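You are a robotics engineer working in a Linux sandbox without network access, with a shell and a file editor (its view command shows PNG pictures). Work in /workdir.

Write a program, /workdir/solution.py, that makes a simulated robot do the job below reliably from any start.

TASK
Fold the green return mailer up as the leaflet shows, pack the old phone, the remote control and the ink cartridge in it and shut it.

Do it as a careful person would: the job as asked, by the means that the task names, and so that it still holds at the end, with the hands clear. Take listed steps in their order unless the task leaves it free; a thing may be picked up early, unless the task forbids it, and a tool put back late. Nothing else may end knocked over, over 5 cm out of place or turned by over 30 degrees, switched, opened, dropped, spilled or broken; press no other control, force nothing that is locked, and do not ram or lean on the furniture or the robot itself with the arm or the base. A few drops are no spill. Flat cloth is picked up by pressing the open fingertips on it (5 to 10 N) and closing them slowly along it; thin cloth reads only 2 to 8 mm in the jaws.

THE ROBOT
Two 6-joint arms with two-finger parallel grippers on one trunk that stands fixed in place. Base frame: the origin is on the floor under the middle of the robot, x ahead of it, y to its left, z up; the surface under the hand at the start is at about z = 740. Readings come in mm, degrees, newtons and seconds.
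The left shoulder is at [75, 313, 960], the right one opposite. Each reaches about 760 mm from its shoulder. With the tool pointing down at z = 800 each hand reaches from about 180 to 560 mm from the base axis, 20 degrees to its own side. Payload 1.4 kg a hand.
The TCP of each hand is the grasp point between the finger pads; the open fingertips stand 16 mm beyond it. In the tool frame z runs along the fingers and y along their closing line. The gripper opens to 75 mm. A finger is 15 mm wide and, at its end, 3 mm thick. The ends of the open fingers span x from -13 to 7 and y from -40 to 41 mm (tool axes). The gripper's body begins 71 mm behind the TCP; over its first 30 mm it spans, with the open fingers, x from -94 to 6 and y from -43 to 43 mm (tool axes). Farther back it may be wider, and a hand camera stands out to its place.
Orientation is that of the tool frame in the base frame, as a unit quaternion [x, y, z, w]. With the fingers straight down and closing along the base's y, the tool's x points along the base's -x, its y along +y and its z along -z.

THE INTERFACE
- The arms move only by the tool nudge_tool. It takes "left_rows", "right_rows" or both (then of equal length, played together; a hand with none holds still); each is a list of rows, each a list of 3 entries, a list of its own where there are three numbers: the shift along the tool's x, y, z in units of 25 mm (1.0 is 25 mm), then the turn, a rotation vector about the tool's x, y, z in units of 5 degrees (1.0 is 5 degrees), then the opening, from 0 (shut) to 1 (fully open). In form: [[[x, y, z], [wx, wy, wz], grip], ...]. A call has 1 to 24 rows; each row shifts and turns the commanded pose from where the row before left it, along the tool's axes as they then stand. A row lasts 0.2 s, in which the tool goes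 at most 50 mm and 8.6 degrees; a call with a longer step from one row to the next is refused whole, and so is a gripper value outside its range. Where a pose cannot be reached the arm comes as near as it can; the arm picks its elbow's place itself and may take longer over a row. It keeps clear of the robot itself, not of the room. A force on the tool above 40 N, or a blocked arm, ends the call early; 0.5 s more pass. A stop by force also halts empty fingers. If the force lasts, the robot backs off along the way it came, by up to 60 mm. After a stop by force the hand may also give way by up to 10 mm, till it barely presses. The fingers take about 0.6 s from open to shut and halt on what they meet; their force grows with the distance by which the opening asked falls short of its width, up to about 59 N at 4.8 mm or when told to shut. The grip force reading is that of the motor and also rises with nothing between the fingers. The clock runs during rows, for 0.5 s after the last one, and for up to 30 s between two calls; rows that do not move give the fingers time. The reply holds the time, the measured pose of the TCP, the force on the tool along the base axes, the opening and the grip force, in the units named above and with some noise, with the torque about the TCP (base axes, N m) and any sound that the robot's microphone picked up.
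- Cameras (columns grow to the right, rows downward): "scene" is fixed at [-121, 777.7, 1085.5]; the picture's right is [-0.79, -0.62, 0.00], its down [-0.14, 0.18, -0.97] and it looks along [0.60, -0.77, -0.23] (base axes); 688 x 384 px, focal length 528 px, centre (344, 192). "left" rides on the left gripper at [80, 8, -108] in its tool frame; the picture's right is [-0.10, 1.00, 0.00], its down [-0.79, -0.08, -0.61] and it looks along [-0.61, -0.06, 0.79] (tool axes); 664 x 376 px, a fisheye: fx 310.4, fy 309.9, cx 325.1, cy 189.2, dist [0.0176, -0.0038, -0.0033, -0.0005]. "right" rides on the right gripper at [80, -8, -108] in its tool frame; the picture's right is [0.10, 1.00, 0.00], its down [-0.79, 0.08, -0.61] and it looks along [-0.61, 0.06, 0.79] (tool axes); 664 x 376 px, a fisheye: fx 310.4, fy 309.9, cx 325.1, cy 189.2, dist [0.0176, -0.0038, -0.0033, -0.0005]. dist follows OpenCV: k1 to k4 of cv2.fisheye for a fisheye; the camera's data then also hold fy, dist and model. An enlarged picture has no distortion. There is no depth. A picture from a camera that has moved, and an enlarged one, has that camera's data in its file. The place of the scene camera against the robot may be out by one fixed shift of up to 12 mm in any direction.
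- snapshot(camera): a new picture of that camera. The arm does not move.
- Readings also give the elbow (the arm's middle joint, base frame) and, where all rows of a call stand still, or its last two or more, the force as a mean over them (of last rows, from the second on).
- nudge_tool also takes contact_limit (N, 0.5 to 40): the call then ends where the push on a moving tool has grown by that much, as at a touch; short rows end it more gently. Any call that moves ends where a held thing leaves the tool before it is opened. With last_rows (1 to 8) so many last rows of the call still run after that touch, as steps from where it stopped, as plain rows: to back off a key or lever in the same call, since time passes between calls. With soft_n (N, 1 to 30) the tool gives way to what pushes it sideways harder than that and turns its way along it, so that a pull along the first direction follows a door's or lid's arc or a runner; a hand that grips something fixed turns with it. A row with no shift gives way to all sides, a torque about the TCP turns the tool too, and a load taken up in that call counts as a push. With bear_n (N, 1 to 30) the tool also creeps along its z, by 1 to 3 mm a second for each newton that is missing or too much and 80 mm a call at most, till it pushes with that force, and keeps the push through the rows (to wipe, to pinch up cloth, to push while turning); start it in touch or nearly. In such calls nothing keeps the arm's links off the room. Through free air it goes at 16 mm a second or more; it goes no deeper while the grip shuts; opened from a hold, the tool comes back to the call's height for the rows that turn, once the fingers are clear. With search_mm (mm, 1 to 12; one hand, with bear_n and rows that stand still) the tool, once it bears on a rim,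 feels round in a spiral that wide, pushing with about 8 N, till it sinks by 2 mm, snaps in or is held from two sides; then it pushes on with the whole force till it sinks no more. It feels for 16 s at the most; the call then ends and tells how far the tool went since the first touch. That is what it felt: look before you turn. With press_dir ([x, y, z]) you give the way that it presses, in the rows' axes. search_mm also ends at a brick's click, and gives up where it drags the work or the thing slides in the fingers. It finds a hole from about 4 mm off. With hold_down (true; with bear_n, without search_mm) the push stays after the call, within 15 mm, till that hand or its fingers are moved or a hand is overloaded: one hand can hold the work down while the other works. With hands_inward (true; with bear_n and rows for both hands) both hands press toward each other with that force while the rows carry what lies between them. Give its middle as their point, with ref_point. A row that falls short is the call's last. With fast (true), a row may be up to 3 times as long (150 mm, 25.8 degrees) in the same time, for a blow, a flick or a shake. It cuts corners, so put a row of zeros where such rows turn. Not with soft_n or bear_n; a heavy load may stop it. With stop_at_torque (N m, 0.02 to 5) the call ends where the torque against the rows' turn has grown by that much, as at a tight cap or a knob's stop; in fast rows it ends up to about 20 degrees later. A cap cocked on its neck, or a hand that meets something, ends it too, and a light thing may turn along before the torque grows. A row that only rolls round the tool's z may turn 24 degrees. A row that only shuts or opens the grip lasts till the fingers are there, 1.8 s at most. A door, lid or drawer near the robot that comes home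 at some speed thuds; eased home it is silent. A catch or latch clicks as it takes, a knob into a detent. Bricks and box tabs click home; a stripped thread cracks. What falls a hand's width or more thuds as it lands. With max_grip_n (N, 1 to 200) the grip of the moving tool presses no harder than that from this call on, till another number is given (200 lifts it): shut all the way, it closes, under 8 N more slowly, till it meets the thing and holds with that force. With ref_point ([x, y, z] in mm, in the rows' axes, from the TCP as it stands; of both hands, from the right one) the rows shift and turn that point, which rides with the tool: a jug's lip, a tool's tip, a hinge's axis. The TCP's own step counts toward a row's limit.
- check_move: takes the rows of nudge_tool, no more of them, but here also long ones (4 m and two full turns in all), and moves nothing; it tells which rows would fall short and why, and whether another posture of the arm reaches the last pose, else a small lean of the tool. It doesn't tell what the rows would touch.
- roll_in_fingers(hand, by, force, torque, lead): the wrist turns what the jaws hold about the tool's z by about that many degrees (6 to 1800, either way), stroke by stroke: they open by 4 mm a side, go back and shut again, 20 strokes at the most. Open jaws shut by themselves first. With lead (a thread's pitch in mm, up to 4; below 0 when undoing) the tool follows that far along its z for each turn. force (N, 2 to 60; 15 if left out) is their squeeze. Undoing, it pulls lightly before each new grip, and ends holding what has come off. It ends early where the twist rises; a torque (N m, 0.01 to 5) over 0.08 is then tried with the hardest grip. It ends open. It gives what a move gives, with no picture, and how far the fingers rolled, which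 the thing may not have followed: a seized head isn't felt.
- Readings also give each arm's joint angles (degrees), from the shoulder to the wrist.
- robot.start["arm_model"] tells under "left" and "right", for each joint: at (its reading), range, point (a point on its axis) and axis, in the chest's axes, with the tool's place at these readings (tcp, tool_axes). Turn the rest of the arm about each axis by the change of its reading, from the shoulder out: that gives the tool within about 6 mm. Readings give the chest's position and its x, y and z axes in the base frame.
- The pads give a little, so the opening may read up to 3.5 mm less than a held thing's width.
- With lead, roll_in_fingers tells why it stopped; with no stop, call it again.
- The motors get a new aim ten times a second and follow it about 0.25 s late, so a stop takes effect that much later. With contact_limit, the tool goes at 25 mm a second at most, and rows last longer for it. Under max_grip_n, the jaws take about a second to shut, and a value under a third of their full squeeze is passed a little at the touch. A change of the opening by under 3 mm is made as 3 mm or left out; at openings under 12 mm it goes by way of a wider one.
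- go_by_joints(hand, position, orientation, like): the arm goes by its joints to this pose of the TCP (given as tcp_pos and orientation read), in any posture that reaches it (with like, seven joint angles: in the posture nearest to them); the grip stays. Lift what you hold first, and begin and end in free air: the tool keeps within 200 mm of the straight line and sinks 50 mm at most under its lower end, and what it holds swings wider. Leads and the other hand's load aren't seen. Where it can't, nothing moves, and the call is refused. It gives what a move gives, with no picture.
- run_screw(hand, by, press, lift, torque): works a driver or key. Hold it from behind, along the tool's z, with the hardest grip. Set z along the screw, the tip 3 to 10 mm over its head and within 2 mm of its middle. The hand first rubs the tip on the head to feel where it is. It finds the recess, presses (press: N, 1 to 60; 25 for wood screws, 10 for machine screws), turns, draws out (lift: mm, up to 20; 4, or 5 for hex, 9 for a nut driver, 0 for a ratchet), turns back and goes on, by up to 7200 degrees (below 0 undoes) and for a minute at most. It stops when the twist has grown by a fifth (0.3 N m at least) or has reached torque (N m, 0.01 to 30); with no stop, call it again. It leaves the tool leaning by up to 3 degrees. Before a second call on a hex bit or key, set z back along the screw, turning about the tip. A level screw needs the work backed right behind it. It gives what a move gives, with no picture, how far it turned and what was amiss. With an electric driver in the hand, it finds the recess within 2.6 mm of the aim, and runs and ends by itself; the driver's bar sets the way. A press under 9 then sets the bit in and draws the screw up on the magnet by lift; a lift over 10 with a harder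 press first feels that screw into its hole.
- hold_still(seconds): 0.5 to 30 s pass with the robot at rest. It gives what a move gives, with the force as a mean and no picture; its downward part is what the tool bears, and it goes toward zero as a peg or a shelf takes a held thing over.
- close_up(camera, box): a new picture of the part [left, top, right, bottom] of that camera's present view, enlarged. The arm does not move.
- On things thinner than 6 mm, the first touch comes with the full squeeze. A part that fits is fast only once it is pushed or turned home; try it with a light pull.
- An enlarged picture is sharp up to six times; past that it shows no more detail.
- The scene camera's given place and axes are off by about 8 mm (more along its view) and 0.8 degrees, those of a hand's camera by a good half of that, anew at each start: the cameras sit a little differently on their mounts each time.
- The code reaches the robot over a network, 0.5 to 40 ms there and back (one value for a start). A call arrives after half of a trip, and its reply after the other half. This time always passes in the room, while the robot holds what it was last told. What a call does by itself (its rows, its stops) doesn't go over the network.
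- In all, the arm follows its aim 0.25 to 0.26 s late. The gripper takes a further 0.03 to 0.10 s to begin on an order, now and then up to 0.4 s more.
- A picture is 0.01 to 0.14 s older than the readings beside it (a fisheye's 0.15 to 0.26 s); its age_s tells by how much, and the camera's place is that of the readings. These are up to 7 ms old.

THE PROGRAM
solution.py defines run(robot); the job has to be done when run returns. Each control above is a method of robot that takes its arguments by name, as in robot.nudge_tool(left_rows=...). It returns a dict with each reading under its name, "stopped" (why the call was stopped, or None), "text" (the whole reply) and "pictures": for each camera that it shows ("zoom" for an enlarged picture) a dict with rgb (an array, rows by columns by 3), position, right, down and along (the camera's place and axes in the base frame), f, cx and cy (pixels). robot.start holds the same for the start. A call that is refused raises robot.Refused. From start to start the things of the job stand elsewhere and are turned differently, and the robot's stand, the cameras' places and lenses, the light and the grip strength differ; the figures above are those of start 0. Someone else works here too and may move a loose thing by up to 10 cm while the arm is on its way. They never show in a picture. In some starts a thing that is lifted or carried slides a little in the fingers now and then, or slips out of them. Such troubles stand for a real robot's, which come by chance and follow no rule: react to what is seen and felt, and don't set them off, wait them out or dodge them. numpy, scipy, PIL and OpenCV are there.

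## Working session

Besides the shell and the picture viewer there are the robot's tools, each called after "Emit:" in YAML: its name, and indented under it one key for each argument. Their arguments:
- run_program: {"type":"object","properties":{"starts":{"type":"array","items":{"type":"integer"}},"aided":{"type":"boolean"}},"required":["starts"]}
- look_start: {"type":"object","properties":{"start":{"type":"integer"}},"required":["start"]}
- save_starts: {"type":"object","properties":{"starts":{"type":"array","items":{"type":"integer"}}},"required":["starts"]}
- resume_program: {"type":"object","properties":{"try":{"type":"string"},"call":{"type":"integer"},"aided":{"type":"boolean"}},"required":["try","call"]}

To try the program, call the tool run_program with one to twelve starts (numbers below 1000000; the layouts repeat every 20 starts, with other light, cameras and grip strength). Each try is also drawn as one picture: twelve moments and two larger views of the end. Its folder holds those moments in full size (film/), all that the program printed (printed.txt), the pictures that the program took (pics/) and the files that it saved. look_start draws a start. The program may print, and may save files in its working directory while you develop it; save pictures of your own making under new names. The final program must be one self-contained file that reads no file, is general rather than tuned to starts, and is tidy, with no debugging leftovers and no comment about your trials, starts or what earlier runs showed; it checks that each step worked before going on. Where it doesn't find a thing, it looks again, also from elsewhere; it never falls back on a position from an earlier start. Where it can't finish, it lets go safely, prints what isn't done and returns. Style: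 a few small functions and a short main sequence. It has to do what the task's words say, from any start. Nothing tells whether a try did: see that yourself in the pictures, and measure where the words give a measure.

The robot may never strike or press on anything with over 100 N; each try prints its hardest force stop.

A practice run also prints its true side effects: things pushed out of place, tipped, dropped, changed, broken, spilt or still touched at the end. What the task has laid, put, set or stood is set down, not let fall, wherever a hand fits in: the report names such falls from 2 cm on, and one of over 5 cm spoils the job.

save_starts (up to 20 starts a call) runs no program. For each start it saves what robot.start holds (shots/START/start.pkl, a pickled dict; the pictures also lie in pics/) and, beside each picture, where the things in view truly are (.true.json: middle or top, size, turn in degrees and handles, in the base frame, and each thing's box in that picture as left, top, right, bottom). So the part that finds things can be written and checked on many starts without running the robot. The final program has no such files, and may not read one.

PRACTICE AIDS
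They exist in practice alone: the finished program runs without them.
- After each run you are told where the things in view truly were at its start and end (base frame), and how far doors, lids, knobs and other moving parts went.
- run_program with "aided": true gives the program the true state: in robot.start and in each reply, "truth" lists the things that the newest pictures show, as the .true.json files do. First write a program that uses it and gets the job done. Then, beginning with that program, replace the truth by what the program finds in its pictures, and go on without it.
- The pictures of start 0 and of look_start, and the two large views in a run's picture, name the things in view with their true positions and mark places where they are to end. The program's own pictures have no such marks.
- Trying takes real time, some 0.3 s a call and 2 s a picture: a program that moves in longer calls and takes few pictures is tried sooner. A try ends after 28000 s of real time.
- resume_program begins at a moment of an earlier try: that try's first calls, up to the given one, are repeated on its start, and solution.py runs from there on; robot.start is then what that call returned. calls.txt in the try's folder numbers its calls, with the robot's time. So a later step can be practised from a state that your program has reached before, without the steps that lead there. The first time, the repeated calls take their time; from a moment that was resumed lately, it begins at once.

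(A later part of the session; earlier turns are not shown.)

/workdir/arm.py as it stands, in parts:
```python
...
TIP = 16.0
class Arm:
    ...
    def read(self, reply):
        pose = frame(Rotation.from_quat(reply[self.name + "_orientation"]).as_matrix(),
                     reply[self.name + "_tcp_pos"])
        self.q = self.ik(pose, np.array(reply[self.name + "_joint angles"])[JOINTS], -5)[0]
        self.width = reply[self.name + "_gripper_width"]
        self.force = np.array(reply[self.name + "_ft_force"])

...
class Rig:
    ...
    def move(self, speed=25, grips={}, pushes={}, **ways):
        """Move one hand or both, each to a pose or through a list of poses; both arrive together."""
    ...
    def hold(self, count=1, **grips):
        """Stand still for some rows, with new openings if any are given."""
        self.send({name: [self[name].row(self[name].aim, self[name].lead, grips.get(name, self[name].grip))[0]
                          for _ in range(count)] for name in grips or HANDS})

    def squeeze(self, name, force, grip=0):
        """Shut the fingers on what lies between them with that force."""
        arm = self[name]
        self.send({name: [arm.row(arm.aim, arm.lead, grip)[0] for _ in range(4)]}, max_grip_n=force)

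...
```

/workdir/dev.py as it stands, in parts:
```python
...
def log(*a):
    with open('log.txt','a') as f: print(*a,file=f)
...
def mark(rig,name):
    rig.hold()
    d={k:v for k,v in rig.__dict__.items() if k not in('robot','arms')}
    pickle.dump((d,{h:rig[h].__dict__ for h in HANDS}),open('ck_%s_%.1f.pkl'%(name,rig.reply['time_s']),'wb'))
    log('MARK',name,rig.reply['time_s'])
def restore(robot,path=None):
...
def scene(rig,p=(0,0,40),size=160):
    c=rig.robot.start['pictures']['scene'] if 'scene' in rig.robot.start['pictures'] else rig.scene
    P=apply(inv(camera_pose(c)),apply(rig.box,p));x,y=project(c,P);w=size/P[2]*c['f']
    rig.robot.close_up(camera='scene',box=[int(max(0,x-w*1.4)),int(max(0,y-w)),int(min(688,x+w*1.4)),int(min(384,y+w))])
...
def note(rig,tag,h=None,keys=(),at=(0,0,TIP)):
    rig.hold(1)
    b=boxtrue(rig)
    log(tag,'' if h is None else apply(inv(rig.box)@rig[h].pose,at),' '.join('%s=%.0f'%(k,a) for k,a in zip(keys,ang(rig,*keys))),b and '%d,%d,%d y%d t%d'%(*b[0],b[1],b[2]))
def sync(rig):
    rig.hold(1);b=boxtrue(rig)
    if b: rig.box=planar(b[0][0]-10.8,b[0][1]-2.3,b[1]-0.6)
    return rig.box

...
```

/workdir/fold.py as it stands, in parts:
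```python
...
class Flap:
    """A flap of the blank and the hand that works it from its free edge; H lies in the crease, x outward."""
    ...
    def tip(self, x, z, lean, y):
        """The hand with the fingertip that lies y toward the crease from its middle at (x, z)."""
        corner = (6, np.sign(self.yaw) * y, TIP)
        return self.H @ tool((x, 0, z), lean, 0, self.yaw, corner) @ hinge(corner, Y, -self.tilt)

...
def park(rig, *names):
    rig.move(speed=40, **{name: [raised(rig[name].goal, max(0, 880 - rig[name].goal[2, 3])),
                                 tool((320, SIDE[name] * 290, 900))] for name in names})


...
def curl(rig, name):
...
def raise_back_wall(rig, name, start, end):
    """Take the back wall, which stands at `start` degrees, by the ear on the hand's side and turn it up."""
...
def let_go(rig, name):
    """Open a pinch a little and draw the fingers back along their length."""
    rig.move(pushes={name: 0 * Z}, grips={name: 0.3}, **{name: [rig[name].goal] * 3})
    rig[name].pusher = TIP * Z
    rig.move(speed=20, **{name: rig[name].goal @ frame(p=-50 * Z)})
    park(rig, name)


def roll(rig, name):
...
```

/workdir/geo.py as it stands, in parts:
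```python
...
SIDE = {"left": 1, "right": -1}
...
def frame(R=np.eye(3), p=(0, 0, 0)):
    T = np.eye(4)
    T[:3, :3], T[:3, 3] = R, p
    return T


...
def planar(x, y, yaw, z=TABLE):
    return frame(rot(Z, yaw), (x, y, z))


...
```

```bash
cd /workdir && cat fold.py dev.py exp.py b.sh last.sh
```

```text
from eye import *
# ------------------------------------------------------------- hand poses

def tool(p, lean=0, toward=0, yaw=0, at=(0, 0, TIP)):
    """The hand with its point `at` on p, turned by yaw and leaning toward the heading `toward`."""
    R = rot(rot(Z, toward) @ Y, lean) @ rot(Z, yaw) @ DOWN
    return frame(R, np.array(p, float) - R @ np.array(at, float))


def standing(p, lean=0, toward=0, yaw=0):
    """The shut hand with the lowest corner of its fingertips at the height of p."""
    pose = tool(p, lean, toward, yaw)
    lowest = apply(pose, [(x, y, TIP) for x in (-5, 6) for y in (-2.5, 2.5)])[:, 2].min()
    return frame(p=(p[2] - lowest) * Z) @ pose


def raised(pose, height):
    return frame(p=height * Z) @ pose


def press(rig, force, **poses):
    """Set shut fingertips on the card from above and keep them bearing on it."""
    rig.move(speed=35, grips={name: 0 for name in poses}, **{name: raised(p, 40) for name, p in poses.items()})
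    rig.move(speed=12, **{name: raised(p, 6) for name, p in poses.items()})
    rig.settle(*poses, within=1.5, tries=2)
    rig.move(speed=4, **{name: raised(p, -0.5) for name, p in poses.items()})
    for share in (min(3, force), force):
        rig.move(pushes={name: -share * Z for name in poses}, **{name: [rig[name].goal] * 3 for name in poses})


def lift(rig, height, *names):
    """Stop bearing down and rise."""
    for name in names:
        rig[name].push = np.zeros(3)
    rig.move(speed=15, **{name: raised(rig[name].goal, height) for name in names})


class Flap:
    """A flap of the blank and the hand that works it from its free edge; H lies in the crease, x outward."""

    def __init__(self, rig, name, H, length, yaw, lean=10, tilt=0, bear=15):
        self.bear = bear
        self.rig, self.name, self.arm = rig, name, rig[name]
        self.H, self.length, self.yaw, self.lean, self.tilt = H, length, yaw, lean, tilt

    def tip(self, x, z, lean, y):
        """The hand with the fingertip that lies y toward the crease from its middle at (x, z)."""
        corner = (6, np.sign(self.yaw) * y, TIP)
        return self.H @ tool((x, 0, z), lean, 0, self.yaw, corner) @ hinge(corner, Y, -self.tilt)

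    def pad(self, radius, angle, up=0, width=75):
        """The open hand with its outer pad, `up` above the tip, on a point of the flap."""
        x, _, z = rot(Y, -angle) @ X * radius - up * rot(Y, self.lean) @ Z
        return self.tip(x, z, self.lean, -width / 2)

    def go(self, speed, way, push=(0, 0, 0), angle=0):
        self.rig.move(speed=speed, pushes={self.name: self.H[:3, :3] @ rot(Y, -angle) @ push}, **{self.name: way})

    def prise(self, top):
        """Lift the flat flap: one fingertip bears on the card by the crease while the other pad takes the edge."""
        rig, arm, name = self.rig, self.arm, self.name
        opening = min(75, self.length + 4)
        foot = self.length + 7 - opening

        def bear(angles, force, share):
            arm.pusher = np.array([6, np.sign(self.yaw) * share * arm.width / 2, TIP])
            self.go(8, [self.tip(foot, CARD - 0.5, 2.8 - a, arm.width / 2) for a in angles], -force * Z)

        def seen(tag):
            p = apply(inv(self.H) @ arm.pose, [(6, -np.sign(self.yaw) * k * arm.width / 2, TIP) for k in (1, -1)])
            self.out += " %s[%.0f,%.1f %.0f,%.1f]" % (tag, *p[:, [0, 2]].ravel())

        self.out = ""
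        rig.hold(3, **{name: opening / 75})
        above = self.tip(foot, CARD, 2.8, opening / 2)
        self.go(35, raised(above, 70))
        self.go(12, raised(above, 6))
        rig.settle(name)
        bear([0, 0, 0], 4, 0)
        bear([0, 0, 0], self.bear, 0)
        seen("down")
        rig.squeeze(name, 6, (self.length - foot - 12) / 75)
        bear([0, 0, 0], self.bear, 0.6)
        seen("shut")
        bear([2, 4, 6], self.bear, 1)
        seen("6")
        bear(np.linspace(10, top, 6), self.bear, 1)
        held = arm.width > self.length - foot - 10
        rig.note("prised" + self.out, name)
        self.go(4, raised(arm.goal, 3))
        rig.hold(3, **{name: 1})
        arm.pusher = TIP * Z
        self.go(20, raised(self.pad(self.length + 6, 0), 40))
        return held

    def carry(self, start, top=70):
        """Put the outer pad behind the edge of the flap, which stands at `start` degrees, and carry it up."""
        height = self.length * np.sin(np.radians(start))
        self.go(12, raised(self.pad(self.length + 6, 0), 1))
        self.rig.note("behind", self.name)
        self.go(4, self.pad(self.length, start, height - 1), (-4, 0, 0))
        self.go(8, [self.pad(self.length, a, min(height, 14)) for a in np.linspace(start + 10, top, 5)], (-1, 0, 2), top)
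        self.rig.note("carried", self.name)

    def angle(self):
        """How far the outer fingertip has pushed the flap over, when that is beyond upright."""
        x, _, z = apply(inv(self.H) @ self.arm.pose, (6, -np.sign(self.yaw) * self.arm.width / 2, TIP))
        return np.degrees(np.arctan2(z - CARD / 2, x) + CARD / 2 / np.hypot(x, z)) % 360

    def overfold(self, top, seconds, force):
        """Push the flap far past upright and keep it there, so that it springs back to upright."""
        aim, radius = top - 6, self.length - 12
        self.go(8, [self.pad(radius, angle) for angle in np.linspace(90, aim, 4)], force * Z, aim)
        for _ in range(5):
            self.rig.hold(1)
            short = top - self.angle()
            self.rig.note("over %.0f" % short)
            if short < 2:
                break
            aim += min(short, 10)
            self.go(8, self.pad(radius, aim), force * Z, aim)
        self.rig.robot.hold_still(seconds=seconds)
        lift(self.rig, self.length + 10, self.name)


def park(rig, *names):
    rig.move(speed=40, **{name: [raised(rig[name].goal, max(0, 880 - rig[name].goal[2, 3])),
                                 tool((320, SIDE[name] * 290, 900))] for name in names})


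def other(name):
    return HANDS[name == "left"]


def front_wall(rig, name):
    s, B = SIDE[name], rig.box
    flap = Flap(rig, name, B @ planar(-56.5, s * 45, 180, 0), 73.2, s * 90, lean=4)
    flap.prise(34)
    press(rig, 22, **{other(name): B @ standing((30, -s * 45, CARD), 35, -s * 90, 0)})
    flap.carry(12)
    flap.overfold(140, 25, 3.5)
    lift(rig, 60, other(name))
    rig.note("front wall")
    park(rig, *HANDS)


def back_ear(rig, name):
    s, B = SIDE[name], rig.box
    flap = Flap(rig, name, B @ planar(82, s * 95, s * 90, 0), 52, -s * 90, tilt=15)
    flap.prise(34)
    press(rig, 20, **{other(name): B @ standing((5, -s * 50, CARD), 25, -s * 90, 0)})
    flap.carry(12)
    flap.overfold(152, 3, 1.5)
    lift(rig, 60, other(name))
    rig.note("back ear")
    park(rig, *HANDS)


def curl(rig, name):
    s, B = SIDE[name], rig.box
    flap = Flap(rig, name, B @ planar(0, s * 174.7, s * 90, 0), 74.7, -s * 90)
    flap.prise(38)
    press(rig, 20, **{other(name): B @ standing((0, 0, CARD), 20, -s * 90, 0)})
    flap.carry(10, 60)
    for v, z in ((180, 66), (160, 74), (140, 82), (120, 88), (100, 92)):
        flap.go(8, flap.tip(v - 174.7, z, 20, -37.5), (-1.5, 0, 0))
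    flap.go(16, [flap.tip(v - 174.7, z, 20, -37.5) for v, z in ((140, 95), (175, 95), (180, 120))])
    lift(rig, 60, other(name))
    rig.note("curled")
    park(rig, *HANDS)


def front_ear(rig, name):
    s, B = SIDE[name], rig.box

    def at(angle):
        return B @ hinge((-59, s * 95, 0), Z, -s * angle) @ tool((-59, s * 127, 42), yaw=s * 90)

    start = B @ tool((-59, s * 127, 42), yaw=s * 70)
    press(rig, 15, **{other(name): B @ standing((0, -s * 135, CARD), 20, -s * 90, 0)})
    rig.move(speed=35, grips={name: 0.55}, **{name: raised(start, 50)})
    rig.move(speed=12, **{name: start})
    rig.move(speed=4, grips={name: 0.1}, **{name: at(20)})
    rig.squeeze(name, 200)
    rig.note("pinched", name)
    rig.move(speed=12, **{name: [at(angle) for angle in np.linspace(20, 150, 14)]})
    rig.note("over", name)
    rig.robot.hold_still(seconds=12)
    rig.move(speed=12, **{name: [at(angle) for angle in np.linspace(150, 88, 7)]})
    rig.hold(2, **{name: 0.3})
    lift(rig, 60, *HANDS)
    rig.note("front ear")
    park(rig, *HANDS)


def raise_back_wall(rig, name, start, end):
    """Take the back wall, which stands at `start` degrees, by the ear on the hand's side and turn it up."""
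    s, B, arm = SIDE[name], rig.box, rig[name]

    def turned(angle):
        return B @ hinge((56.5, 0, CARD / 2), Y, -angle)

    grasp = tool((88 + start / 5, s * 95.5, 22), end - 47, 0, 0)
    rig.move(speed=35, grips={name: 0.4}, **{name: turned(start) @ grasp @ frame(p=-60 * Z)})
    rig.move(speed=12, **{name: turned(start) @ grasp})
    rig.squeeze(name, 200)
    rig.note("pinched", name)
    arm.pusher = apply(inv(grasp), (56.5, s * 95, 0))
    if start:
        let_go(rig, other(name))
    rig.move(speed=8, pushes={name: -3 * Z}, **{name: turned(start + 3) @ grasp})
    rig.move(speed=8, pushes={name: -5 * Z}, **{name: [turned(a) @ grasp for a in np.linspace(start + 8, end, 6)]})
    rig.note("raised", name)


def let_go(rig, name):
    """Open a pinch a little and draw the fingers back along their length."""
    rig.move(pushes={name: 0 * Z}, grips={name: 0.3}, **{name: [rig[name].goal] * 3})
    rig[name].pusher = TIP * Z
    rig.move(speed=20, **{name: rig[name].goal @ frame(p=-50 * Z)})
    park(rig, name)


def roll(rig, name):
    s, B = SIDE[name], rig.box
    flap = Flap(rig, name, B @ planar(-5, s * 98.2, s * 90, 0), 73.2, -s * 90, tilt=25)

    rig.hold(3, **{name: 62 / 75})
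    flap.go(30, [flap.tip(135, 150, 50, 31), flap.tip(135, 58, 50, 31)])
    for x, z, lean in ((88, 65, 50), (70, 70, 50), (48, 73, 50), (19, 82, 48), (-18, 85, 39), (-50, 80, 30)):
        flap.go(8, flap.tip(x, z, lean, 31), (-1.5, 0, 0))
        rig.note("in %d" % x, name)
    for z, lean, width in ((48, 12, 55), (42, 0, 48), (30, 0, 38), (18, 0, 28)):
        rig.move(speed=5, grips={name: width / 75}, pushes={name: flap.H[:3, :3] @ (-1, 0, -2)},
                 **{name: flap.tip(1.4, z, lean, -width / 2)})
        rig.note("down %d" % z, name)
    rig.move(speed=5, **{name: flap.tip(1.4, 20, 0, -7)})
    rig.hold(4, **{name: 12 / 75})
    rig.note("centred %s" % rig[name].q, name)
    flap = Flap(rig, name, B @ planar(15, s * 98.2, s * 90, 0), 73.2, -s * 90, tilt=40)
    rig.move(speed=5, **{name: flap.tip(1.4, 16, 0, -5)})
    rig.note("tilted %s" % rig[name].q, name)
    rig[name].pusher = np.array([6, 0, -71])
    for force in (5, 12, 20, 27):
        rig.move(speed=3, pushes={name: -force * Z}, **{name: [flap.tip(1.4, 11, 0, -5)] * 3})
        rig.note("palm %d %s" % (force, rig[name].force), name)
    rig.squeeze(name, 200)
    rig.note("squeezed", name)
    rig.move(speed=3, pushes={name: 0 * Z}, **{name: [flap.tip(1.4, 16, 0, -5)] * 3})
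    rig[name].pusher = TIP * Z
    rig.hold(3, **{name: 0.35})
    rig.note("opened", name)
    rig.move(speed=15, **{name: rig[name].goal @ frame(p=-110 * Z)})
    rig.note("off", name)
from fold import *
import pickle, glob, os, time
np.set_printoptions(precision=1, suppress=True, linewidth=220)
LOG=[]
def log(*a):
    with open('log.txt','a') as f: print(*a,file=f)
SHORT={'front wall':'F','back wall':'B','lid':'Lid','tuck flap':'Tuck','left front ear':'lfe','right front ear':'rfe','left back ear':'lbe','right back ear':'rbe',
'left outer wall':'lo','left wall top':'lt','left inner wall':'li','right outer wall':'ro','right wall top':'rt','right inner wall':'ri','left lid wing':'lw','right lid wing':'rw'}
def state(reply):
    if 'truth' not in reply: return ''
    t={x['name']:x for x in reply['truth']};b=t.get('green return mailer')
    s='box %s y%d t%d;'%([int(x) for x in b['centre']],b['yaw']+90,b['tilt']) if b else ''
    return s+';'.join('%s=%d'%(v,t['green return mailer '+k]['now']) for k,v in SHORT.items() if 'green return mailer '+k in t)
def say(rig,tag,*hands,at=(0,0,TIP)):
    s=''
    for h in hands:
        a=rig[h];p=apply(inv(rig.box)@a.pose,at);d=p-apply(inv(rig.box)@a.goal,at)
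        s+=' %s%s off%s w%.1f'%(h[0].upper(),p,d,a.width)
    snd=[l for l in rig.reply['text'].split('\n') if 'sound' in l or 'hear' in l]
    st=state(rig.reply);old=getattr(say,'old',set());say.old=old_new=set(st.split(';'))
    log('%.0f'%rig.reply['time_s'],tag,s,'|',' '.join(x for x in st.split(';') if x not in old and not x.endswith('=0')),*snd)
def mark(rig,name):
    rig.hold()
    d={k:v for k,v in rig.__dict__.items() if k not in('robot','arms')}
    pickle.dump((d,{h:rig[h].__dict__ for h in HANDS}),open('ck_%s_%.1f.pkl'%(name,rig.reply['time_s']),'wb'))
    log('MARK',name,rig.reply['time_s'])
def restore(robot,path=None):
    best=None
    for f in sorted(glob.glob('/workdir/runs/*/ck_*.pkl'),reverse=True):
        if abs(float(f.split('_')[-1][:-4])-robot.start['time_s'])<0.15 and os.path.getsize(f)>0:
            d,arms=pickle.load(open(f,'rb'))
            e=sum(np.abs(np.array(d['reply'][h+'_tcp_pos'])-robot.start[h+'_tcp_pos']).sum() for h in HANDS)
            if best is None or e<best[0]-0.3: best=(e,f,d,arms)
    e,f,d,arms=best;log('restored',f,e)
    rig=Rig.__new__(Rig);rig.__dict__.update(d);rig.robot=robot;rig.arms={}
    for h in HANDS:
        rig.arms[h]=Arm.__new__(Arm);rig[h].push=np.zeros(3);rig[h].pusher=np.array([0,0,TIP]);rig[h].__dict__.update(arms[h])
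    return rig
def scene(rig,p=(0,0,40),size=160):
    c=rig.robot.start['pictures']['scene'] if 'scene' in rig.robot.start['pictures'] else rig.scene
    P=apply(inv(camera_pose(c)),apply(rig.box,p));x,y=project(c,P);w=size/P[2]*c['f']
    rig.robot.close_up(camera='scene',box=[int(max(0,x-w*1.4)),int(max(0,y-w)),int(min(688,x+w*1.4)),int(min(384,y+w))])
def prepare(robot):
    rig=Rig(robot);rig.scene={k:v for k,v in robot.start['pictures']['scene'].items() if k!='rgb'}
    b=[t for t in robot.start['truth'] if t['name']=='green return mailer'][0]
    box=planar(*b['centre'][:2],b['yaw']+90)
    rig.move(left=tool((280,250,920)),right=tool((280,-250,920)),speed=40)
    views=[];tips={}
    for h in HANDS:
        s=SIDE[h];mine=[]
        for p,tilt,toward,yaw in (((290,130,900),0,0,0),((250,120,810),25,90,-20),((400,100,820),20,0,-80),((330,20,830),25,150,-30),((380,150,800),15,-90,30),((260,50,850),10,180,-100),((420,190,860),30,60,-60)):
            rig.move(**{h:tool((p[0],s*p[1],p[2]),tilt,s*toward,s*yaw)},speed=40);rig.hold(1)
            v=rig.look(h);v['blank'],v['spread'],n=fit_blank(v,inv(rig.camera(v))@box);mine.append(v)
            if n>60: views.append(v)
        tips[h]=(mine[0],finger_tips(mine,rig[h]))
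        rig.move(**{h:tool((280,s*280,880))},speed=40)
    rig.box,res=calibrate(rig,views,tips,box)
    log('box',gap(box,rig.box),'res',np.abs(res[36:]).max(),res[-8:]*.4)
    return rig
def ang(rig,*keys):
    t={x['name']:x for x in rig.reply.get('truth',[])};L={v:k for k,v in SHORT.items()}
    return [t.get('green return mailer '+L[k],{}).get('now',np.nan) for k in keys]
def boxtrue(rig):
    b=[t for t in rig.reply['truth'] if t['name']=='green return mailer']
    return (b[0]['centre'],b[0]['yaw']+90,b[0]['tilt']) if b else None
def run(robot):
    try: trial(robot)
    except (Failed,robot.Refused) as e: open('fail.txt','w').write(str(e));log('FAILED',[l for l in str(e).split('\n') if 'reach' in l or 'stop' in l or 'block' in l] or str(e)[:200],[(f.name,f.line[:50]) for f in __import__('traceback').extract_tb(e.__traceback__)[2:4]])
    except Exception as e:
        import traceback;log(traceback.format_exc()[-600:])

def note(rig,tag,h=None,keys=(),at=(0,0,TIP)):
    rig.hold(1)
    b=boxtrue(rig)
    log(tag,'' if h is None else apply(inv(rig.box)@rig[h].pose,at),' '.join('%s=%.0f'%(k,a) for k,a in zip(keys,ang(rig,*keys))),b and '%d,%d,%d y%d t%d'%(*b[0],b[1],b[2]))
def sync(rig):
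    rig.hold(1);b=boxtrue(rig)
    if b: rig.box=planar(b[0][0]-10.8,b[0][1]-2.3,b[1]-0.6)
    return rig.box

def drag(rig,goal):
    grab=lambda B:{h:B@standing((0,SIDE[h]*135,CARD),0,0,-60*SIDE[h]) for h in HANDS}
    B=sync(rig);press(rig,3,**grab(B));rig.move(speed=8,**grab(goal))
    for k in range(3):
        rig.hold(2);d=gap(sync(rig),goal)
        if np.linalg.norm(d[:2])<6: break
        B=frame(p=d[:3])@(goal if k==0 else B);rig.move(speed=8,**grab(B))
    lift(rig,80,*HANDS);rig.move(**{h:tool((320,SIDE[h]*280,880)) for h in HANDS});log(sync(rig)[:2,3],heading(rig.box))
def watcher(rig,h,*keys):
    return lambda tag:note(rig,'%s w%.1f %s'%(tag,rig[h].width,gap(rig[h].goal,rig[h].pose).round()),None,keys)
def park0(rig,*hands): rig.move(speed=40,**{h:[raised(rig[h].goal,max(0,860-rig[h].goal[2,3])),tool((320,SIDE[h]*290,900))] for h in hands})

def _note(rig,tag,*hands):
    rig.hold(1);s=''
    for h in hands:
        a=rig[h];d=inv(rig.box)[:3,:3]@gap(a.goal,a.pose)[:3]
        s+=' %s%s off%s w%.0f'%(h[0].upper(),apply(inv(rig.box)@a.pose,TIP*Z).round(),d.round(),a.width)
    old=rig.__dict__.setdefault('old',{});ch=[]
    for k,a in zip(SHORT.values(),ang(rig,*SHORT.values())):
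        if abs(a-old.get(k,0))>1.5: ch.append('%s=%.0f'%(k,a));old[k]=a
    b=boxtrue(rig)
    if b:
        b='[%d,%d,%d y%d t%d]'%(*b[0],b[1],b[2])
        if b!=old.get('box'): ch.append(b);old['box']=b
    log(tag+s.replace('. ',' ').replace('.]',']'),*ch,*rig.heard);rig.heard=[]
Rig.note=_note
def trial(robot):
    rig=restore(robot)
    sync(rig);roll(rig,'left');mark(rig,'rolled');scene(rig,(0,0,70))
    let_go(rig,'right');rig.note('free');park(rig,'left');mark(rig,'free');scene(rig,(0,0,70))
#!/bin/bash
cd /workdir && python3 build.py geo.py arm.py eye.py $(ls card.py 2>/dev/null) fold.py $(ls things.py 2>/dev/null) dev.py ${1:-exp.py} && python3 -c "import ast;ast.parse(open('solution.py').read())"
#!/bin/bash
# show the log of the newest try (or of $1), with the call numbers of its marks
d=${1:-$(ls -d /workdir/runs/* | tail -1)}; echo $d; cat $d/log.txt
for f in $d/ck_*.pkl; do [ -e $f ] || continue; t=${f##*_}; t=${t%.pkl}; echo -n "$(basename $f):$(grep " $t s nudge" $d/calls.txt | tail -1 | cut -d' ' -f1) "; done; echo
ls $d/pics | grep -v json | sed 's/.png//' | tail -${2:-14} | tr '\n' ' '
```

```bash
cd /workdir && cat eye.py && ./last.sh && ls runs | tail -5 && cat mont.py rch.py lay.py
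```

```text
from arm import *
# ------------------------------------------------------------------ cameras

def project(picture, points):
    """Pixels of points that are given in the camera's frame."""
    centre = (picture["cx"] - 0.5, picture["cy"] - 0.5)
    if picture.get("model") != "fisheye":
        return points[..., :2] / np.maximum(points[..., 2:], 1e-3) * picture["f"] + centre
    r = np.maximum(np.hypot(points[..., 0], points[..., 1]), 1e-9)
    t = np.minimum(np.arctan2(r, points[..., 2]), 1.6)
    scale = t * np.polyval([*picture["dist"][::-1], 1], t * t) / r
    return points[..., :2] * scale[..., None] * (picture["f"], picture["fy"]) + centre


def rays(picture, pixels):
    """Unit rays of a hand camera's pixels, in the camera's frame."""
    m = (np.asarray(pixels, float) + 0.5 - (picture["cx"], picture["cy"])) / (picture["f"], picture["fy"])
    r = t = np.maximum(np.linalg.norm(m, axis=-1), 1e-9)
    for _ in range(6):
        t = r / np.polyval([*picture["dist"][::-1], 1], t * t)
    return np.concatenate([m * (np.sin(t) / r)[..., None], np.cos(t)[..., None]], -1)


def sample(image, pixels):
    pixels = pixels.astype(np.float32)
    return cv2.remap(image, pixels[..., 0], pixels[..., 1], cv2.INTER_LINEAR)


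def colours(picture):
    """How green and how wooden each pixel is, from 0 to 1, and its brightness."""
    if "colours" not in picture:
        r, g, b = cv2.split(cv2.GaussianBlur(picture["rgb"].astype(np.float32), (0, 0), 0.7))
        green, warm = (g - r) / (g + r + 8), (r - b) / (r + b + 8)
        picture["colours"] = np.dstack([np.clip((green - 0.06) / 0.08, 0, 1),
                                        np.clip((warm - 0.08) / 0.06, 0, 1) * (green < 0.03),
                                        (r + g + b) / 3]).astype(np.float32)
    return picture["colours"]


# --------------------------------------------------------------- flat blank

CARD = 2.8
HALF_OUTLINE = [
    (-119, 0), (-120.5, 5.5), (-124.5, 9.5), (-129.7, 11), (-129.7, 95.3), (-127.4, 97), (-125.4, 122.8),
    (-111.4, 147), (-64, 147), (-60.1, 143), (-60.1, 97), (-57.5, 104), (-57.5, 172), (-53.2, 172.5),
    (-50.6, 249.3), (50.6, 249.3), (53.2, 172.5), (57.5, 172), (57.5, 104), (60.1, 97), (60.1, 143), (64, 147),
    (111.4, 147), (125.4, 122.8), (127.4, 97), (130.3, 94), (130.6, 88), (132.5, 88), (137.5, 105),
    (143.7, 116), (152.7, 127.4), (165.7, 139.8), (179, 150.7), (209.5, 150.7), (233.2, 87.6), (239.5, 87.4),
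    (240.3, 82.4), (285.5, 82.4), (293, 80.8), (299.8, 76.4), (304.2, 69.8), (305.7, 62.4), (305.7, 0)]


def mirrored(half):
    return np.array(half + [(u, -v) for u, v in half[::-1] if v], float)


OUTLINE = mirrored(HALF_OUTLINE)


def along_edges(polygon, step):
    """Points along a polygon's sides, with their outward normals."""
    sense = np.sign(cv2.contourArea(polygon.astype(np.float32), True))
    points, normals = [], []
    for a, b in zip(polygon, np.roll(polygon, -1, 0)):
        length = np.linalg.norm(b - a)
        if length >= 6:
            n, d = max(1, int((length - 3) / step)), (b - a) / length
            points += [(*(a + d * (1.5 + (i + 0.5) / n * (length - 3))), 0) for i in range(n)]
            normals += [(sense * d[1], -sense * d[0], 0)] * n
    return np.array(points), np.array(normals)


def fit_blank(picture, pose, spans=(30, 18, 10, 5, 3)):
    """Refine the flat blank's pose in the camera's frame on its outline: pose, covariance, edge count."""
    points, normals = along_edges(OUTLINE, 4)
    points = points + CARD * Z
    image, first = colours(picture), pose
    for span in spans:
        p = project(picture, apply(pose, points))
        along = project(picture, apply(pose, points + np.cross(Z, normals))) - p
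        out = project(picture, apply(pose, points + normals)) - p
        n = along[:, ::-1] * (1, -1) / (np.linalg.norm(along, axis=1, keepdims=True) + 1e-9)
        n *= np.sign((n * out).sum(1, keepdims=True))
        s = np.arange(-span - 6, span + 6.1, 0.5)
        strip, s = sample(image, p[:, None] + s[:, None] * n[:, None]), s[12:-12]

        def mean(channel, a, b):
            return np.mean([strip[:, 12 + d:12 + d + len(s), channel] for d in range(a, b + 1)], 0)

        drop = np.clip(mean(0, -3, -1) - mean(0, 1, 3), 0, 1)
        score = drop * (mean(0, -8, -2) * mean(1, 6, 12) > 0.4) * (1 - 0.5 * np.abs(s) / span)
        near = drop * (np.abs(s - s[score.argmax(1), None]) <= 1.5)
        seen = score.max(1) > 0.2
        if seen.sum() < 20:
            return pose, None, 0
        found = (p + n * ((near * s).sum(1) / (near.sum(1) + 1e-9))[:, None])[seen]

        def misses(x):
            moved = twist(x) @ pose
            return np.r_[((project(picture, apply(moved, points[seen])) - found) * n[seen]).sum(1),
                         gap(first, moved) / (60, 60, 60, 10, 10, 10)]

        x, left, spread = minimise(misses, np.zeros(6), max(0.5, span / 6), 2)
        pose = twist(x) @ pose
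    return pose, spread, int((np.abs(left[:-6]) < 0.8).sum())


def finger_tips(pictures, arm):
    """Pixels of the two open fingertips: the tops of what stays dark in all pictures."""
    light = np.max([colours(p)[..., 2] / np.percentile(colours(p)[..., 2], 80) for p in pictures], 0)
    tips = []
    for x, y in project(pictures[0], apply(inv(arm.given_mount), FINGER_TIPS)):
        left, top = int(x) - 30, int(y) - 30
        patch = cv2.resize(light[top:top + 70, left:left + 60], None, fx=4, fy=4, interpolation=cv2.INTER_CUBIC)
        dark = patch < (np.percentile(patch, 5) + np.percentile(patch, 70)) / 2
        _, labels, stats, _ = cv2.connectedComponentsWithStats(dark.astype(np.uint8))
        rows, columns = np.nonzero(labels == 1 + stats[1:, cv2.CC_STAT_AREA].argmax())
        end = rows < rows.min() + 12
        tips.append((left + (columns[end].mean() + 0.5) / 4 - 0.5, top + rows.min() / 4 - 0.5))
    return np.array(tips)


FINGER_TIPS = np.array([(6, -39.4, TIP), (6, 39.4, TIP)])
ERROR_SIZE = np.array([0.7, 0.7, 0.7, 2, 2, 2, 3, 3, 2, 0.5, 0.5, 0.5, 3, 3, 3, 0.5, 0.5, 0.5])


def calibrate(rig, views, tips, box):
    """Fit both arms' errors and the blank's pose to views of the flat blank."""
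    floor = np.diag([0.6, 0.6, 0.6, 0.15, 0.15, 0.15]) ** 2
    weights = [np.linalg.cholesky(np.linalg.inv(view["spread"] + floor)).T for view in views]

    def misses(x):
        for i, name in enumerate(HANDS):
            rig[name].set_errors(x[3 + 18 * i:21 + 18 * i].copy())
        out = [x[3:] / np.tile(ERROR_SIZE, 2)]
        for view, weight in zip(views, weights):
            off = inv(rig.camera(view)) @ planar(*x[:3]) @ inv(view["blank"])
            out.append(weight @ gap(np.eye(4), off))
        for name, (picture, pixels) in tips.items():
            out.append((project(picture, apply(inv(rig[name].mount), FINGER_TIPS)) - pixels).ravel() / 0.4)
        return np.concatenate(out)

    x = np.r_[box[0, 3], box[1, 3], heading(box), rig["left"].errors, rig["right"].errors]
    x, left, _ = minimise(misses, minimise(misses, x, 30, 1)[0], 3, 2)
    return planar(*x[:3]), left

/workdir/runs/045_start5
restored /workdir/runs/042_start5/ck_held_486.8.pkl 0.6999999999999673
in 88 L[ -6 203  50] off[-6 -5  7] w62 lo=23 li=55
in 70 L[ -5 185  55] off[-5 -5  7] w62 lbe=89 lo=33 lt=4 li=59
in 48 L[ -6 165  57] off[-6 -3  6] w62 lo=45 lt=6 li=69 [334,21,742 y1 t0]
in 19 L[ -6 137  68] off[-6 -2  7] w62 lo=64
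in -18 L[ -2 100  78] off[-2 -5 10] w62 lo=85 li=65 [335,21,741 y1 t0]
in -50 L[ 1 74 76] off[ 0 -2  9] w62 lo=90 li=74
down 48 L[ 1 72 62] off[ 0 -1  6] w55 lt=10 li=98 [335,20,741 y2 t0]
down 42 L[-0 74 50] off[-1 -1  5] w48 li=118 [334,20,741 y2 t0]
down 30 L[-0 79 38] off[-1 -1  5] w38 li=135 [334,19,741 y3 t0]
down 18 L[ 2 84 30] off[-0 -0  0] w27 rbe=93 lt=29 li=130
centred [ 40.3  18.7 134.1   5.3 107.9  40.1] L[ 3 92 25] off[ 0 -0  0] w11 lt=56 li=121 [335,18,741 y3 t0]
tilted [ 44.   18.6 143.  -12.3 117.   39.3] L[13 94 20] off[-6 -1  1] w11 lt=68 li=111 [337,20,741 y1 t0]
palm 5 [-6.2  3.4 22.9] L[14 94 20] off[-5 -1  5] w11 rbe=91 [337,19,741 y1 t0]
FAILED ["left hand out of reach, approached as far as the arm can: row 2 (row 2: the arm would meet the robot's body; short by 8.0 mm and 2.0 degrees)"] [('roll', 'rig.move(speed=3, pushes={name: -force * Z}, **{na'), ('move', 'self.play(paths, grips, pushes)')]

041_start5
042_start5
043_start5
044_start5
045_start5
import sys
from PIL import Image, ImageDraw
def mont(files, out, cols=2, scale=1.0):
    ims=[Image.open(f).convert('RGB') for f in files]
    ims=[i.resize((int(i.width*scale),int(i.height*scale)),Image.LANCZOS) for i in ims]
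    w=max(i.width for i in ims); h=max(i.height for i in ims)
    rows=(len(ims)+cols-1)//cols
    W=Image.new('RGB',(w*cols,h*rows))
    for k,(i,f) in enumerate(zip(ims,files)):
        W.paste(i,((k%cols)*w,(k//cols)*h))
        ImageDraw.Draw(W).text(((k%cols)*w+3,(k//cols)*h+3),f.split('/')[-1][:-4],fill=(255,255,0))
    W.save(out)
if __name__=='__main__':
    mont(sys.argv[4:],sys.argv[1],int(sys.argv[2]),float(sys.argv[3]))
from fold import *
import pickle
np.set_printoptions(precision=0, suppress=True, linewidth=200)
S=pickle.load(open('shots/5/start.pkl','rb'))
A={h:Arm(S,h) for h in HANDS}
def reach(h,poses,q=None):
    a=A[h];q=a.solve(tool((300,SIDE[h]*250,880)),a.home)[0] if q is None else q
    prev=a.fk(q);out=[]
    for P in poses:
        for p in steps(prev,[P],60): q,m=a.solve(p,q)
        prev=P;out.append((m,q))
    return out
def show(h,poses,tags=None):
    for i,(m,q) in enumerate(reach(h,poses)): print(tags[i] if tags else i,'%.0f'%m,q)
import json,glob,numpy as np
from geo import *
def layout(n):
    seen={}
    for f in glob.glob('shots/%d/**/*.true.json'%n,recursive=True):
        t=json.load(open(f));t=t if isinstance(t,list) else t['things']
        for x in t: seen[x['name']]=x
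    return seenls: cannot access '/workdir/runs/045_start5/pics': No such file or directory
```

View /workdir/start0/pics/000_scene.png

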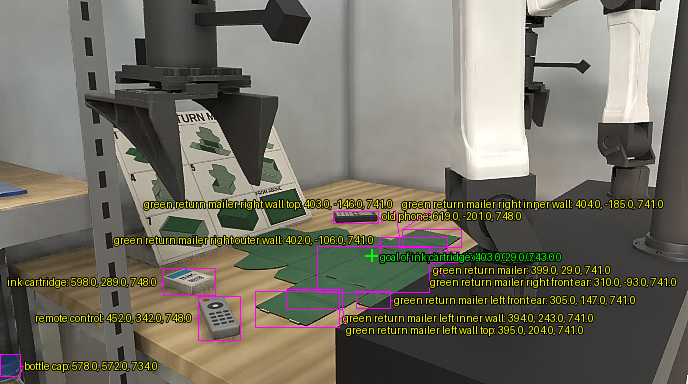

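```bash
cd /workdir && python3 - <<E
s=open('fold.py').read()
i=s.index('    rig.note("centred %s"')
s=s[:i]+'''    rig.note("centred", name)


def latch(rig, name):
    s, B = SIDE[name], rig.box
    flap = Flap(rig, name, B @ planar(28, s * 98.2, s * 90, 0), 73.2, -s * 90, tilt=35)
    rig.move(speed=5, **{name: flap.tip(1.4, 16, 0, -5)})
    rig.note("tilted", name)
    rig[name].pusher = np.array([6, 0, -66])
    for force in (5, 12, 20, 27):
        rig.move(speed=3, pushes={name: -force * Z}, **{name: [flap.tip(1.4, 9, 0, -5)] * 3})
        rig.note("palm %d %s" % (force, rig[name].force), name)
    rig.squeeze(name, 200)
    rig.note("squeezed", name)
    rig.move(speed=3, pushes={name: 0 * Z}, **{name: [flap.tip(1.4, 16, 0, -5)] * 3})
    rig[name].pusher = TIP * Z
    rig.hold(3, **{name: 0.35})
    rig.note("opened", name)
    rig.move(speed=15, **{name: rig[name].goal @ frame(p=-110 * Z)})
    rig.note("off", name)
'''
open('fold.py','w').write(s)
E
cat > exp.py <<E
def trial(robot):
    rig=restore(robot)
    sync(rig);roll(rig,'left');mark(rig,'rolled');sync(rig);latch(rig,'left');scene(rig,(0,0,70))
    let_go(rig,'right');rig.note('free');park(rig,'left');mark(rig,'free');scene(rig,(0,0,70))
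E
./b.sh
```

```text
(no output)
```

Emit:
resume_program:
  try: "042_start5"
  call: 318
  aided: true

```text
start 5: the program ran to its end; ended at 528 s after 35 calls; force stops 0; side effects: return box right back ear is still touched; return box left side is still touched; return box left inner is still touched; return box left roll is still touched; picture: runs/046_start5/film.png
truly, at the start (base frame, mm): green return mailer middle [303.0, 58.0, 741.0], turned -92.0 degrees; old phone middle [527.0, -242.0, 748.0], turned -64.0 degrees; green return mailer inside top [307.0, 57.0, 743.0], turned -92.0 degrees; remote control middle [517.0, 308.0, 748.0], turned -3.0 degrees; ink cartridge middle [599.0, 212.0, 748.0], turned -90.0 degrees; green return mailer right wall top middle [297.0, -117.0, 741.0], turned to 0.0 degrees (shut 90.0, open 0.0); green return mailer right outer wall middle [298.0, -77.0, 741.0], turned to -0.0 degrees (shut 90.0, open 0.0); green return mailer right inner wall middle [295.0, -156.0, 741.0], turned to 0.0 degrees (shut 90.0, open 0.0); green return mailer right back ear middle [390.0, -66.0, 741.0], turned to 0.0 degrees (shut 90.0, open 0.0); green return mailer right front ear middle [207.0, -59.0, 741.0], turned to -0.0 degrees (shut 90.0, open 0.0); green return mailer right lid wing middle [483.0, -63.0, 741.0], turned to 0.0 degrees (shut 90.0, open 0.0); green return mailer back wall middle [397.0, 54.0, 741.0], turned to -0.0 degrees (shut 90.0, open 0.0); green return mailer front wall middle [211.0, 61.0, 741.0], turned to -0.0 degrees (shut 90.0, open 0.0); green return mailer lid middle [488.0, 51.0, 741.0], turned to -0.0 degrees (shut 90.0, open 0.0); green return mailer left inner wall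 middle [311.0, 271.0, 741.0], turned to 0.0 degrees (shut 90.0, open 0.0); green return mailer left back ear middle [399.0, 174.0, 741.0], turned to 0.0 degrees (shut 90.0, open 0.0)
truly, at the end (base frame, mm): green return mailer middle [342.0, 21.0, 741.0], turned -91.0 degrees; old phone middle [527.0, -242.0, 748.0], turned -64.0 degrees; green return mailer inside top [346.0, 21.0, 743.0], turned -91.0 degrees; remote control middle [517.0, 308.0, 748.0], turned -3.0 degrees; ink cartridge middle [599.0, 212.0, 748.0], turned -90.0 degrees; green return mailer left outer wall middle [344.0, 119.0, 778.0], turned to 89.8 degrees (shut 90.0, open 0.0); green return mailer left inner wall middle [344.0, 113.0, 780.0], turned to 99.6 degrees (shut 90.0, open 0.0); green return mailer right back ear middle [371.0, -75.0, 777.0], turned to 89.2 degrees (shut 90.0, open 0.0); green return mailer left back ear middle [376.0, 115.0, 777.0], turned to 89.5 degrees (shut 90.0, open 0.0); green return mailer left front ear middle [309.0, 117.0, 779.0], turned to 89.8 degrees (shut 90.0, open 0.0); green return mailer left wall top middle [344.0, 116.0, 815.0], turned to 80.7 degrees (shut 90.0, open 0.0); green return mailer right lid wing middle [398.0, -95.0, 869.0], turned to -0.3 degrees (shut 90.0, open 0.0); green return mailer right front ear middle [304.0, -74.0, 779.0], turned to 88.9 degrees (shut 90.0, open 0.0); green return mailer right outer wall middle [339.0, -114.0, 742.0], turned to 0.0 degrees (shut 90.0, open 0.0); green return mailer back wall middle [399.0, 19.0, 778.0], turned to 89.7 degrees (shut 90.0, open 0.0); green return mailer right wall top middle [338.0, -154.0, 742.0], turned to 0.3 degrees (shut 90.0, open 0.0)
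truly, parts that move: green return mailer right wall top turns from 90 (shut) to 0 (open) degrees: 0 at the start, 0 to 0.3 on the way, 0.3 at the end; green return mailer right outer wall turns from 90 (shut) to 0 (open) degrees: -0 at the start, -0 to 0.2 on the way, 0 at the end; green return mailer right inner wall turns from 90 (shut) to 0 (open) degrees: 0 at the start, 0 to 0 on the way, -0 at the end; green return mailer right back ear turns from 90 (shut) to 0 (open) degrees: 0 at the start, 0 to 93.3 on the way, 89.2 at the end; green return mailer right front ear turns from 90 (shut) to 0 (open) degrees: -0 at the start, -0 to 89 on the way, 88.9 at the end; green return mailer right lid wing turns from 90 (shut) to 0 (open) degrees: 0 at the start, -0.3 to 0 on the way, -0.3 at the end; green return mailer back wall turns from 90 (shut) to 0 (open) degrees: -0 at the start, -0 to 89.8 on the way, 89.7 at the end; green return mailer front wall turns from 90 (shut) to 0 (open) degrees: -0 at the start, -0 to 82.3 on the way, 82.3 at the end
```

```bash
cd /workdir && ./last.sh | tail -18
```

```text
restored /workdir/runs/042_start5/ck_held_486.8.pkl 0.6999999999999673
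in 88 L[ -6 202  50] off[-7 -5  7] w62 lo=23 lt=3 li=55
in 70 L[ -5 186  56] off[-5 -4  8] w62 lbe=89 lo=33 li=59
in 48 L[ -5 165  57] off[-6 -2  6] w62 lo=44 lt=6 li=69 [334,21,742 y1 t0]
in 19 L[ -5 137  68] off[-5 -3  7] w62 lo=64
in -18 L[ -2 101  78] off[-2 -5 10] w62 lo=85 li=65 [335,21,741 y1 t0]
in -50 L[ 1 74 76] off[ 0 -2  9] w62 lo=90 li=74
down 48 L[ 1 72 61] off[ 0 -1  5] w55 lt=10 li=98 [334,20,741 y2 t0]
down 42 L[ 0 74 50] off[-0 -1  6] w48 li=118
down 30 L[-0 78 38] off[-1 -2  5] w38 rbe=93 lt=8 li=135 [334,18,741 y3 t0]
down 18 L[ 1 83 29] off[ 0 -3  9] w28 lt=27 li=130 [334,17,741 y3 t0]
centred L[ 2 91 28] off[0 0 0] w11 lt=56 li=121 [335,17,742 y3 t0]
MARK rolled 518.8
tilted L[24 98 17] off[-8  3 -2] w11 rbe=89 lt=59 [342,21,741 y-1 t0]
palm 5 [-2.3  0.3 15.3] L[25 99 15] off[-7  4  3] w11 lt=71 li=109
palm 12 [-4.1  2.2 22.8] L[24 98 13] off[-8  4  1] w11 lt=80 li=100 click, click
FAILED ["left hand out of reach, approached as far as the arm can: row 2 (row 2: the arm would meet the robot's body; short by 10.0 mm and 2.0 degrees)"] [('latch', 'rig.move(speed=3, pushes={name: -force * Z}, **{na'), ('move', 'self.play(paths, grips, pushes)')]
ck_rolled_518.8.pkl:345 ls: cannot access '/workdir/runs/046_start5/pics': No such file or directory
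```

```bash
cd /workdir && python3 - <<E
s=open('fold.py').read()
s=s.replace("for force in (5, 12, 20, 27):","for force in (5, 10, 14):").replace("73.2, -s * 90, tilt=35)","73.2, -s * 90, tilt=32)")
s=s.replace("[flap.tip(1.4, 9, 0, -5)] * 3","[flap.tip(1.4, 7, 0, -5)] * 3")
open('fold.py','w').write(s)
E
cat > exp.py <<E
def trial(robot):
    rig=restore(robot)
    sync(rig);latch(rig,'left');scene(rig,(0,0,70))
    let_go(rig,'right');rig.note('free');park(rig,'left');mark(rig,'free');scene(rig,(0,0,70))
    log(list(rig.reply.keys()))
E
./b.sh
```

```text
(no output)
```

Emit:
resume_program:
  try: "046_start5"
  call: 345
  aided: true

```text
start 5: the program ran to its end; ended at 546 s after 24 calls; force stops 0; side effects: none; picture: runs/047_start5/film.png
truly, at the start (base frame, mm): green return mailer middle [303.0, 58.0, 741.0], turned -92.0 degrees; old phone middle [527.0, -242.0, 748.0], turned -64.0 degrees; green return mailer inside top [307.0, 57.0, 743.0], turned -92.0 degrees; remote control middle [517.0, 308.0, 748.0], turned -3.0 degrees; ink cartridge middle [599.0, 212.0, 748.0], turned -90.0 degrees; green return mailer right wall top middle [297.0, -117.0, 741.0], turned to 0.0 degrees (shut 90.0, open 0.0); green return mailer right outer wall middle [298.0, -77.0, 741.0], turned to -0.0 degrees (shut 90.0, open 0.0); green return mailer right inner wall middle [295.0, -156.0, 741.0], turned to 0.0 degrees (shut 90.0, open 0.0); green return mailer right back ear middle [390.0, -66.0, 741.0], turned to 0.0 degrees (shut 90.0, open 0.0); green return mailer right front ear middle [207.0, -59.0, 741.0], turned to -0.0 degrees (shut 90.0, open 0.0); green return mailer right lid wing middle [483.0, -63.0, 741.0],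 turned to 0.0 degrees (shut 90.0, open 0.0); green return mailer back wall middle [397.0, 54.0, 741.0], turned to -0.0 degrees (shut 90.0, open 0.0); green return mailer front wall middle [211.0, 61.0, 741.0], turned to -0.0 degrees (shut 90.0, open 0.0); green return mailer lid middle [488.0, 51.0, 741.0], turned to -0.0 degrees (shut 90.0, open 0.0); green return mailer left inner wall middle [311.0, 271.0, 741.0], turned to 0.0 degrees (shut 90.0, open 0.0); green return mailer left back ear middle [399.0, 174.0, 741.0], turned to 0.0 degrees (shut 90.0, open 0.0)
truly, at the end (base frame, mm): green return mailer middle [345.0, 20.0, 779.0], turned -87.0 degrees; old phone middle [527.0, -242.0, 748.0], turned -64.0 degrees; green return mailer inside top [349.0, 21.0, 778.0], turned -87.0 degrees; remote control middle [517.0, 308.0, 748.0], turned -3.0 degrees; ink cartridge middle [599.0, 212.0, 748.0], turned -90.0 degrees; green return mailer left wall top middle [377.0, 167.0, 824.0], turned to 42.2 degrees (shut 90.0, open 0.0); green return mailer right inner wall middle [358.0, -193.0, 780.0], turned to -0.1 degrees (shut 90.0, open 0.0); green return mailer left inner wall middle [387.0, 133.0, 833.0], turned to 71.8 degrees (shut 90.0, open 0.0); green return mailer left outer wall middle [357.0, 143.0, 800.0], turned to 50.5 degrees (shut 90.0, open 0.0); green return mailer left front ear middle [337.0, 117.0, 833.0], turned to 86.3 degrees (shut 90.0, open 0.0); green return mailer right wall top middle [355.0, -154.0, 780.0], turned to 0.3 degrees (shut 90.0, open 0.0); green return mailer right outer wall middle [353.0, -114.0, 780.0], turned to 0.3 degrees (shut 90.0, open 0.0); green return mailer right front ear middle [348.0, -75.0, 833.0],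 turned to 88.7 degrees (shut 90.0, open 0.0); green return mailer left back ear middle [417.0, 120.0, 767.0], turned to 88.8 degrees (shut 90.0, open 0.0); green return mailer right back ear middle [428.0, -73.0, 767.0], turned to 83.7 degrees (shut 90.0, open 0.0); green return mailer front wall middle [322.0, 19.0, 847.0], turned to 80.6 degrees (shut 90.0, open 0.0)
truly, parts that move: green return mailer right wall top turns from 90 (shut) to 0 (open) degrees: 0 at the start, 0 to 0.3 on the way, 0.3 at the end; green return mailer right outer wall turns from 90 (shut) to 0 (open) degrees: -0 at the start, -0 to 1.2 on the way, 0.3 at the end; green return mailer right inner wall turns from 90 (shut) to 0 (open) degrees: 0 at the start, -0.1 to 0 on the way, -0.1 at the end; green return mailer right back ear turns from 90 (shut) to 0 (open) degrees: 0 at the start, 0 to 94 on the way, 83.7 at the end; green return mailer right front ear turns from 90 (shut) to 0 (open) degrees: -0 at the start, -0 to 89 on the way, 88.7 at the end; green return mailer right lid wing turns from 90 (shut) to 0 (open) degrees: 0 at the start, -0.3 to 0 on the way, -0.3 at the end; green return mailer back wall turns from 90 (shut) to 0 (open) degrees: -0 at the start, -0 to 90 on the way, 39.7 at the end; green return mailer front wall turns from 90 (shut) to 0 (open) degrees: -0 at the start, -0 to 82.5 on the way, 80.6 at the end
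```

```bash
cd /workdir && ./last.sh | tail -18
```

```text
/workdir/runs/047_start5
restored /workdir/runs/046_start5/ck_rolled_518.8.pkl 0.3000000000000327
tilted L[24 99 17] off[-8  4 -2] w11 rbe=89 lt=58 [342,21,741 y-1 t0]
palm 5 [-3.9  1.6 15.9] L[26 99 13] off[-7  5  3] w11 lt=64 li=116 [343,21,741 y-2 t0]
palm 10 [-4.5  0.3 21.6] L[ 26 100  11] off[-7  5  1] w11 lt=74 li=106 [343,21,742 y-2 t0]
palm 14 [-3.3 -1.9 22.9] L[ 26 100  10] off[-7  5  0] w11 lt=78 li=102
squeezed L[ 26 100  10] off[-7  5  0] w9 [343,21,741 y-2 t0]
opened L[30 98 16] off[-3  4 -3] w26 lt=71 li=108 [345,22,742 y-3 t0]
off L[-27  95 113] off[-2  1  0] w26 lfe=86 rbe=94 lo=52 lt=42 li=71 [334,20,743 y4 t1]
free B=40 [334,20,762 y3 t22]
MARK free 546.0
['stopped', 'text', 'time_s', 'left_tcp_pos', 'left_orientation', 'left_ft_force', 'left_mean force', 'left_torque', 'left_gripper_width', 'left_grip_force', 'left_joint angles', 'left_elbow', 'right_tcp_pos', 'right_orientation', 'right_ft_force', 'right_mean force', 'right_torque', 'right_gripper_width', 'right_grip_force', 'right_joint angles', 'right_elbow', "left joints allow a turn about the tool's z of", "right joints allow a turn about the tool's z of", 'chest position', 'chest axes', 'truth', 'pictures']
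ck_free_546.0.pkl:368 
414_zoom 422_zoom 
```

```bash
cd /workdir && python3 - <<E
s=open('fold.py').read()
i=s.index('    for force in (5, 10, 14):')
s=s[:i]+'''    for force in (6, 12, 16, 20, 24, 28):
        rig.move(speed=3, pushes={name: -force * Z}, **{name: [flap.tip(1.4, 8, 0, -5)] * 3})
        rig.hold(1)
        clicks = str(rig.heard).count("click")
        rig.note("palm %d %s" % (force, rig[name].force), name)
        if clicks:
            break
    rig.move(speed=3, pushes={name: -force * Z - 5 * Z}, **{name: [flap.tip(1.4, 8, 0, -5)] * 3})
    rig.note("more %s" % rig[name].force, name)
    rig.move(speed=3, pushes={name: 0 * Z}, **{name: [flap.tip(1.4, 16, 0, -5)] * 3})
    rig[name].pusher = TIP * Z
    rig.hold(3, **{name: 0.35})
    rig.note("opened", name)
'''
s=s.replace("73.2, -s * 90, tilt=32)","73.2, -s * 90, tilt=35)")
s=s.replace('''def raise_back_wall(rig, name, start, end):''','''def raise_back_wall(rig, name, start, end, slide=0):''')
s=s.replace('''    rig.note("raised", name)
''','''    rig.note("raised", name)
    if slide:
        rig.move(speed=6, **{name: frame(p=slide * X) @ arm.goal})
        rig.note("slid", name)
''')
s=s.replace('''        rig.note("in %d" % x, name)\n''','').replace('''        rig.note("down %d" % z, name)\n''','')
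open('fold.py','w').write(s)
E
cat > exp.py <<E
def trial(robot):
    rig=restore(robot)
    sync(rig);curl(rig,'right');mark(rig,'curled')
    sync(rig);raise_back_wall(rig,'left',0,47);sync(rig);raise_back_wall(rig,'right',47,90,35);mark(rig,'held')
    sync(rig);roll(rig,'left');sync(rig);latch(rig,'left');mark(rig,'latched');scene(rig,(0,0,70))
    let_go(rig,'right');rig.note('free');mark(rig,'free');scene(rig,(0,0,70))
E
./b.sh
```

```text
(no output)
```

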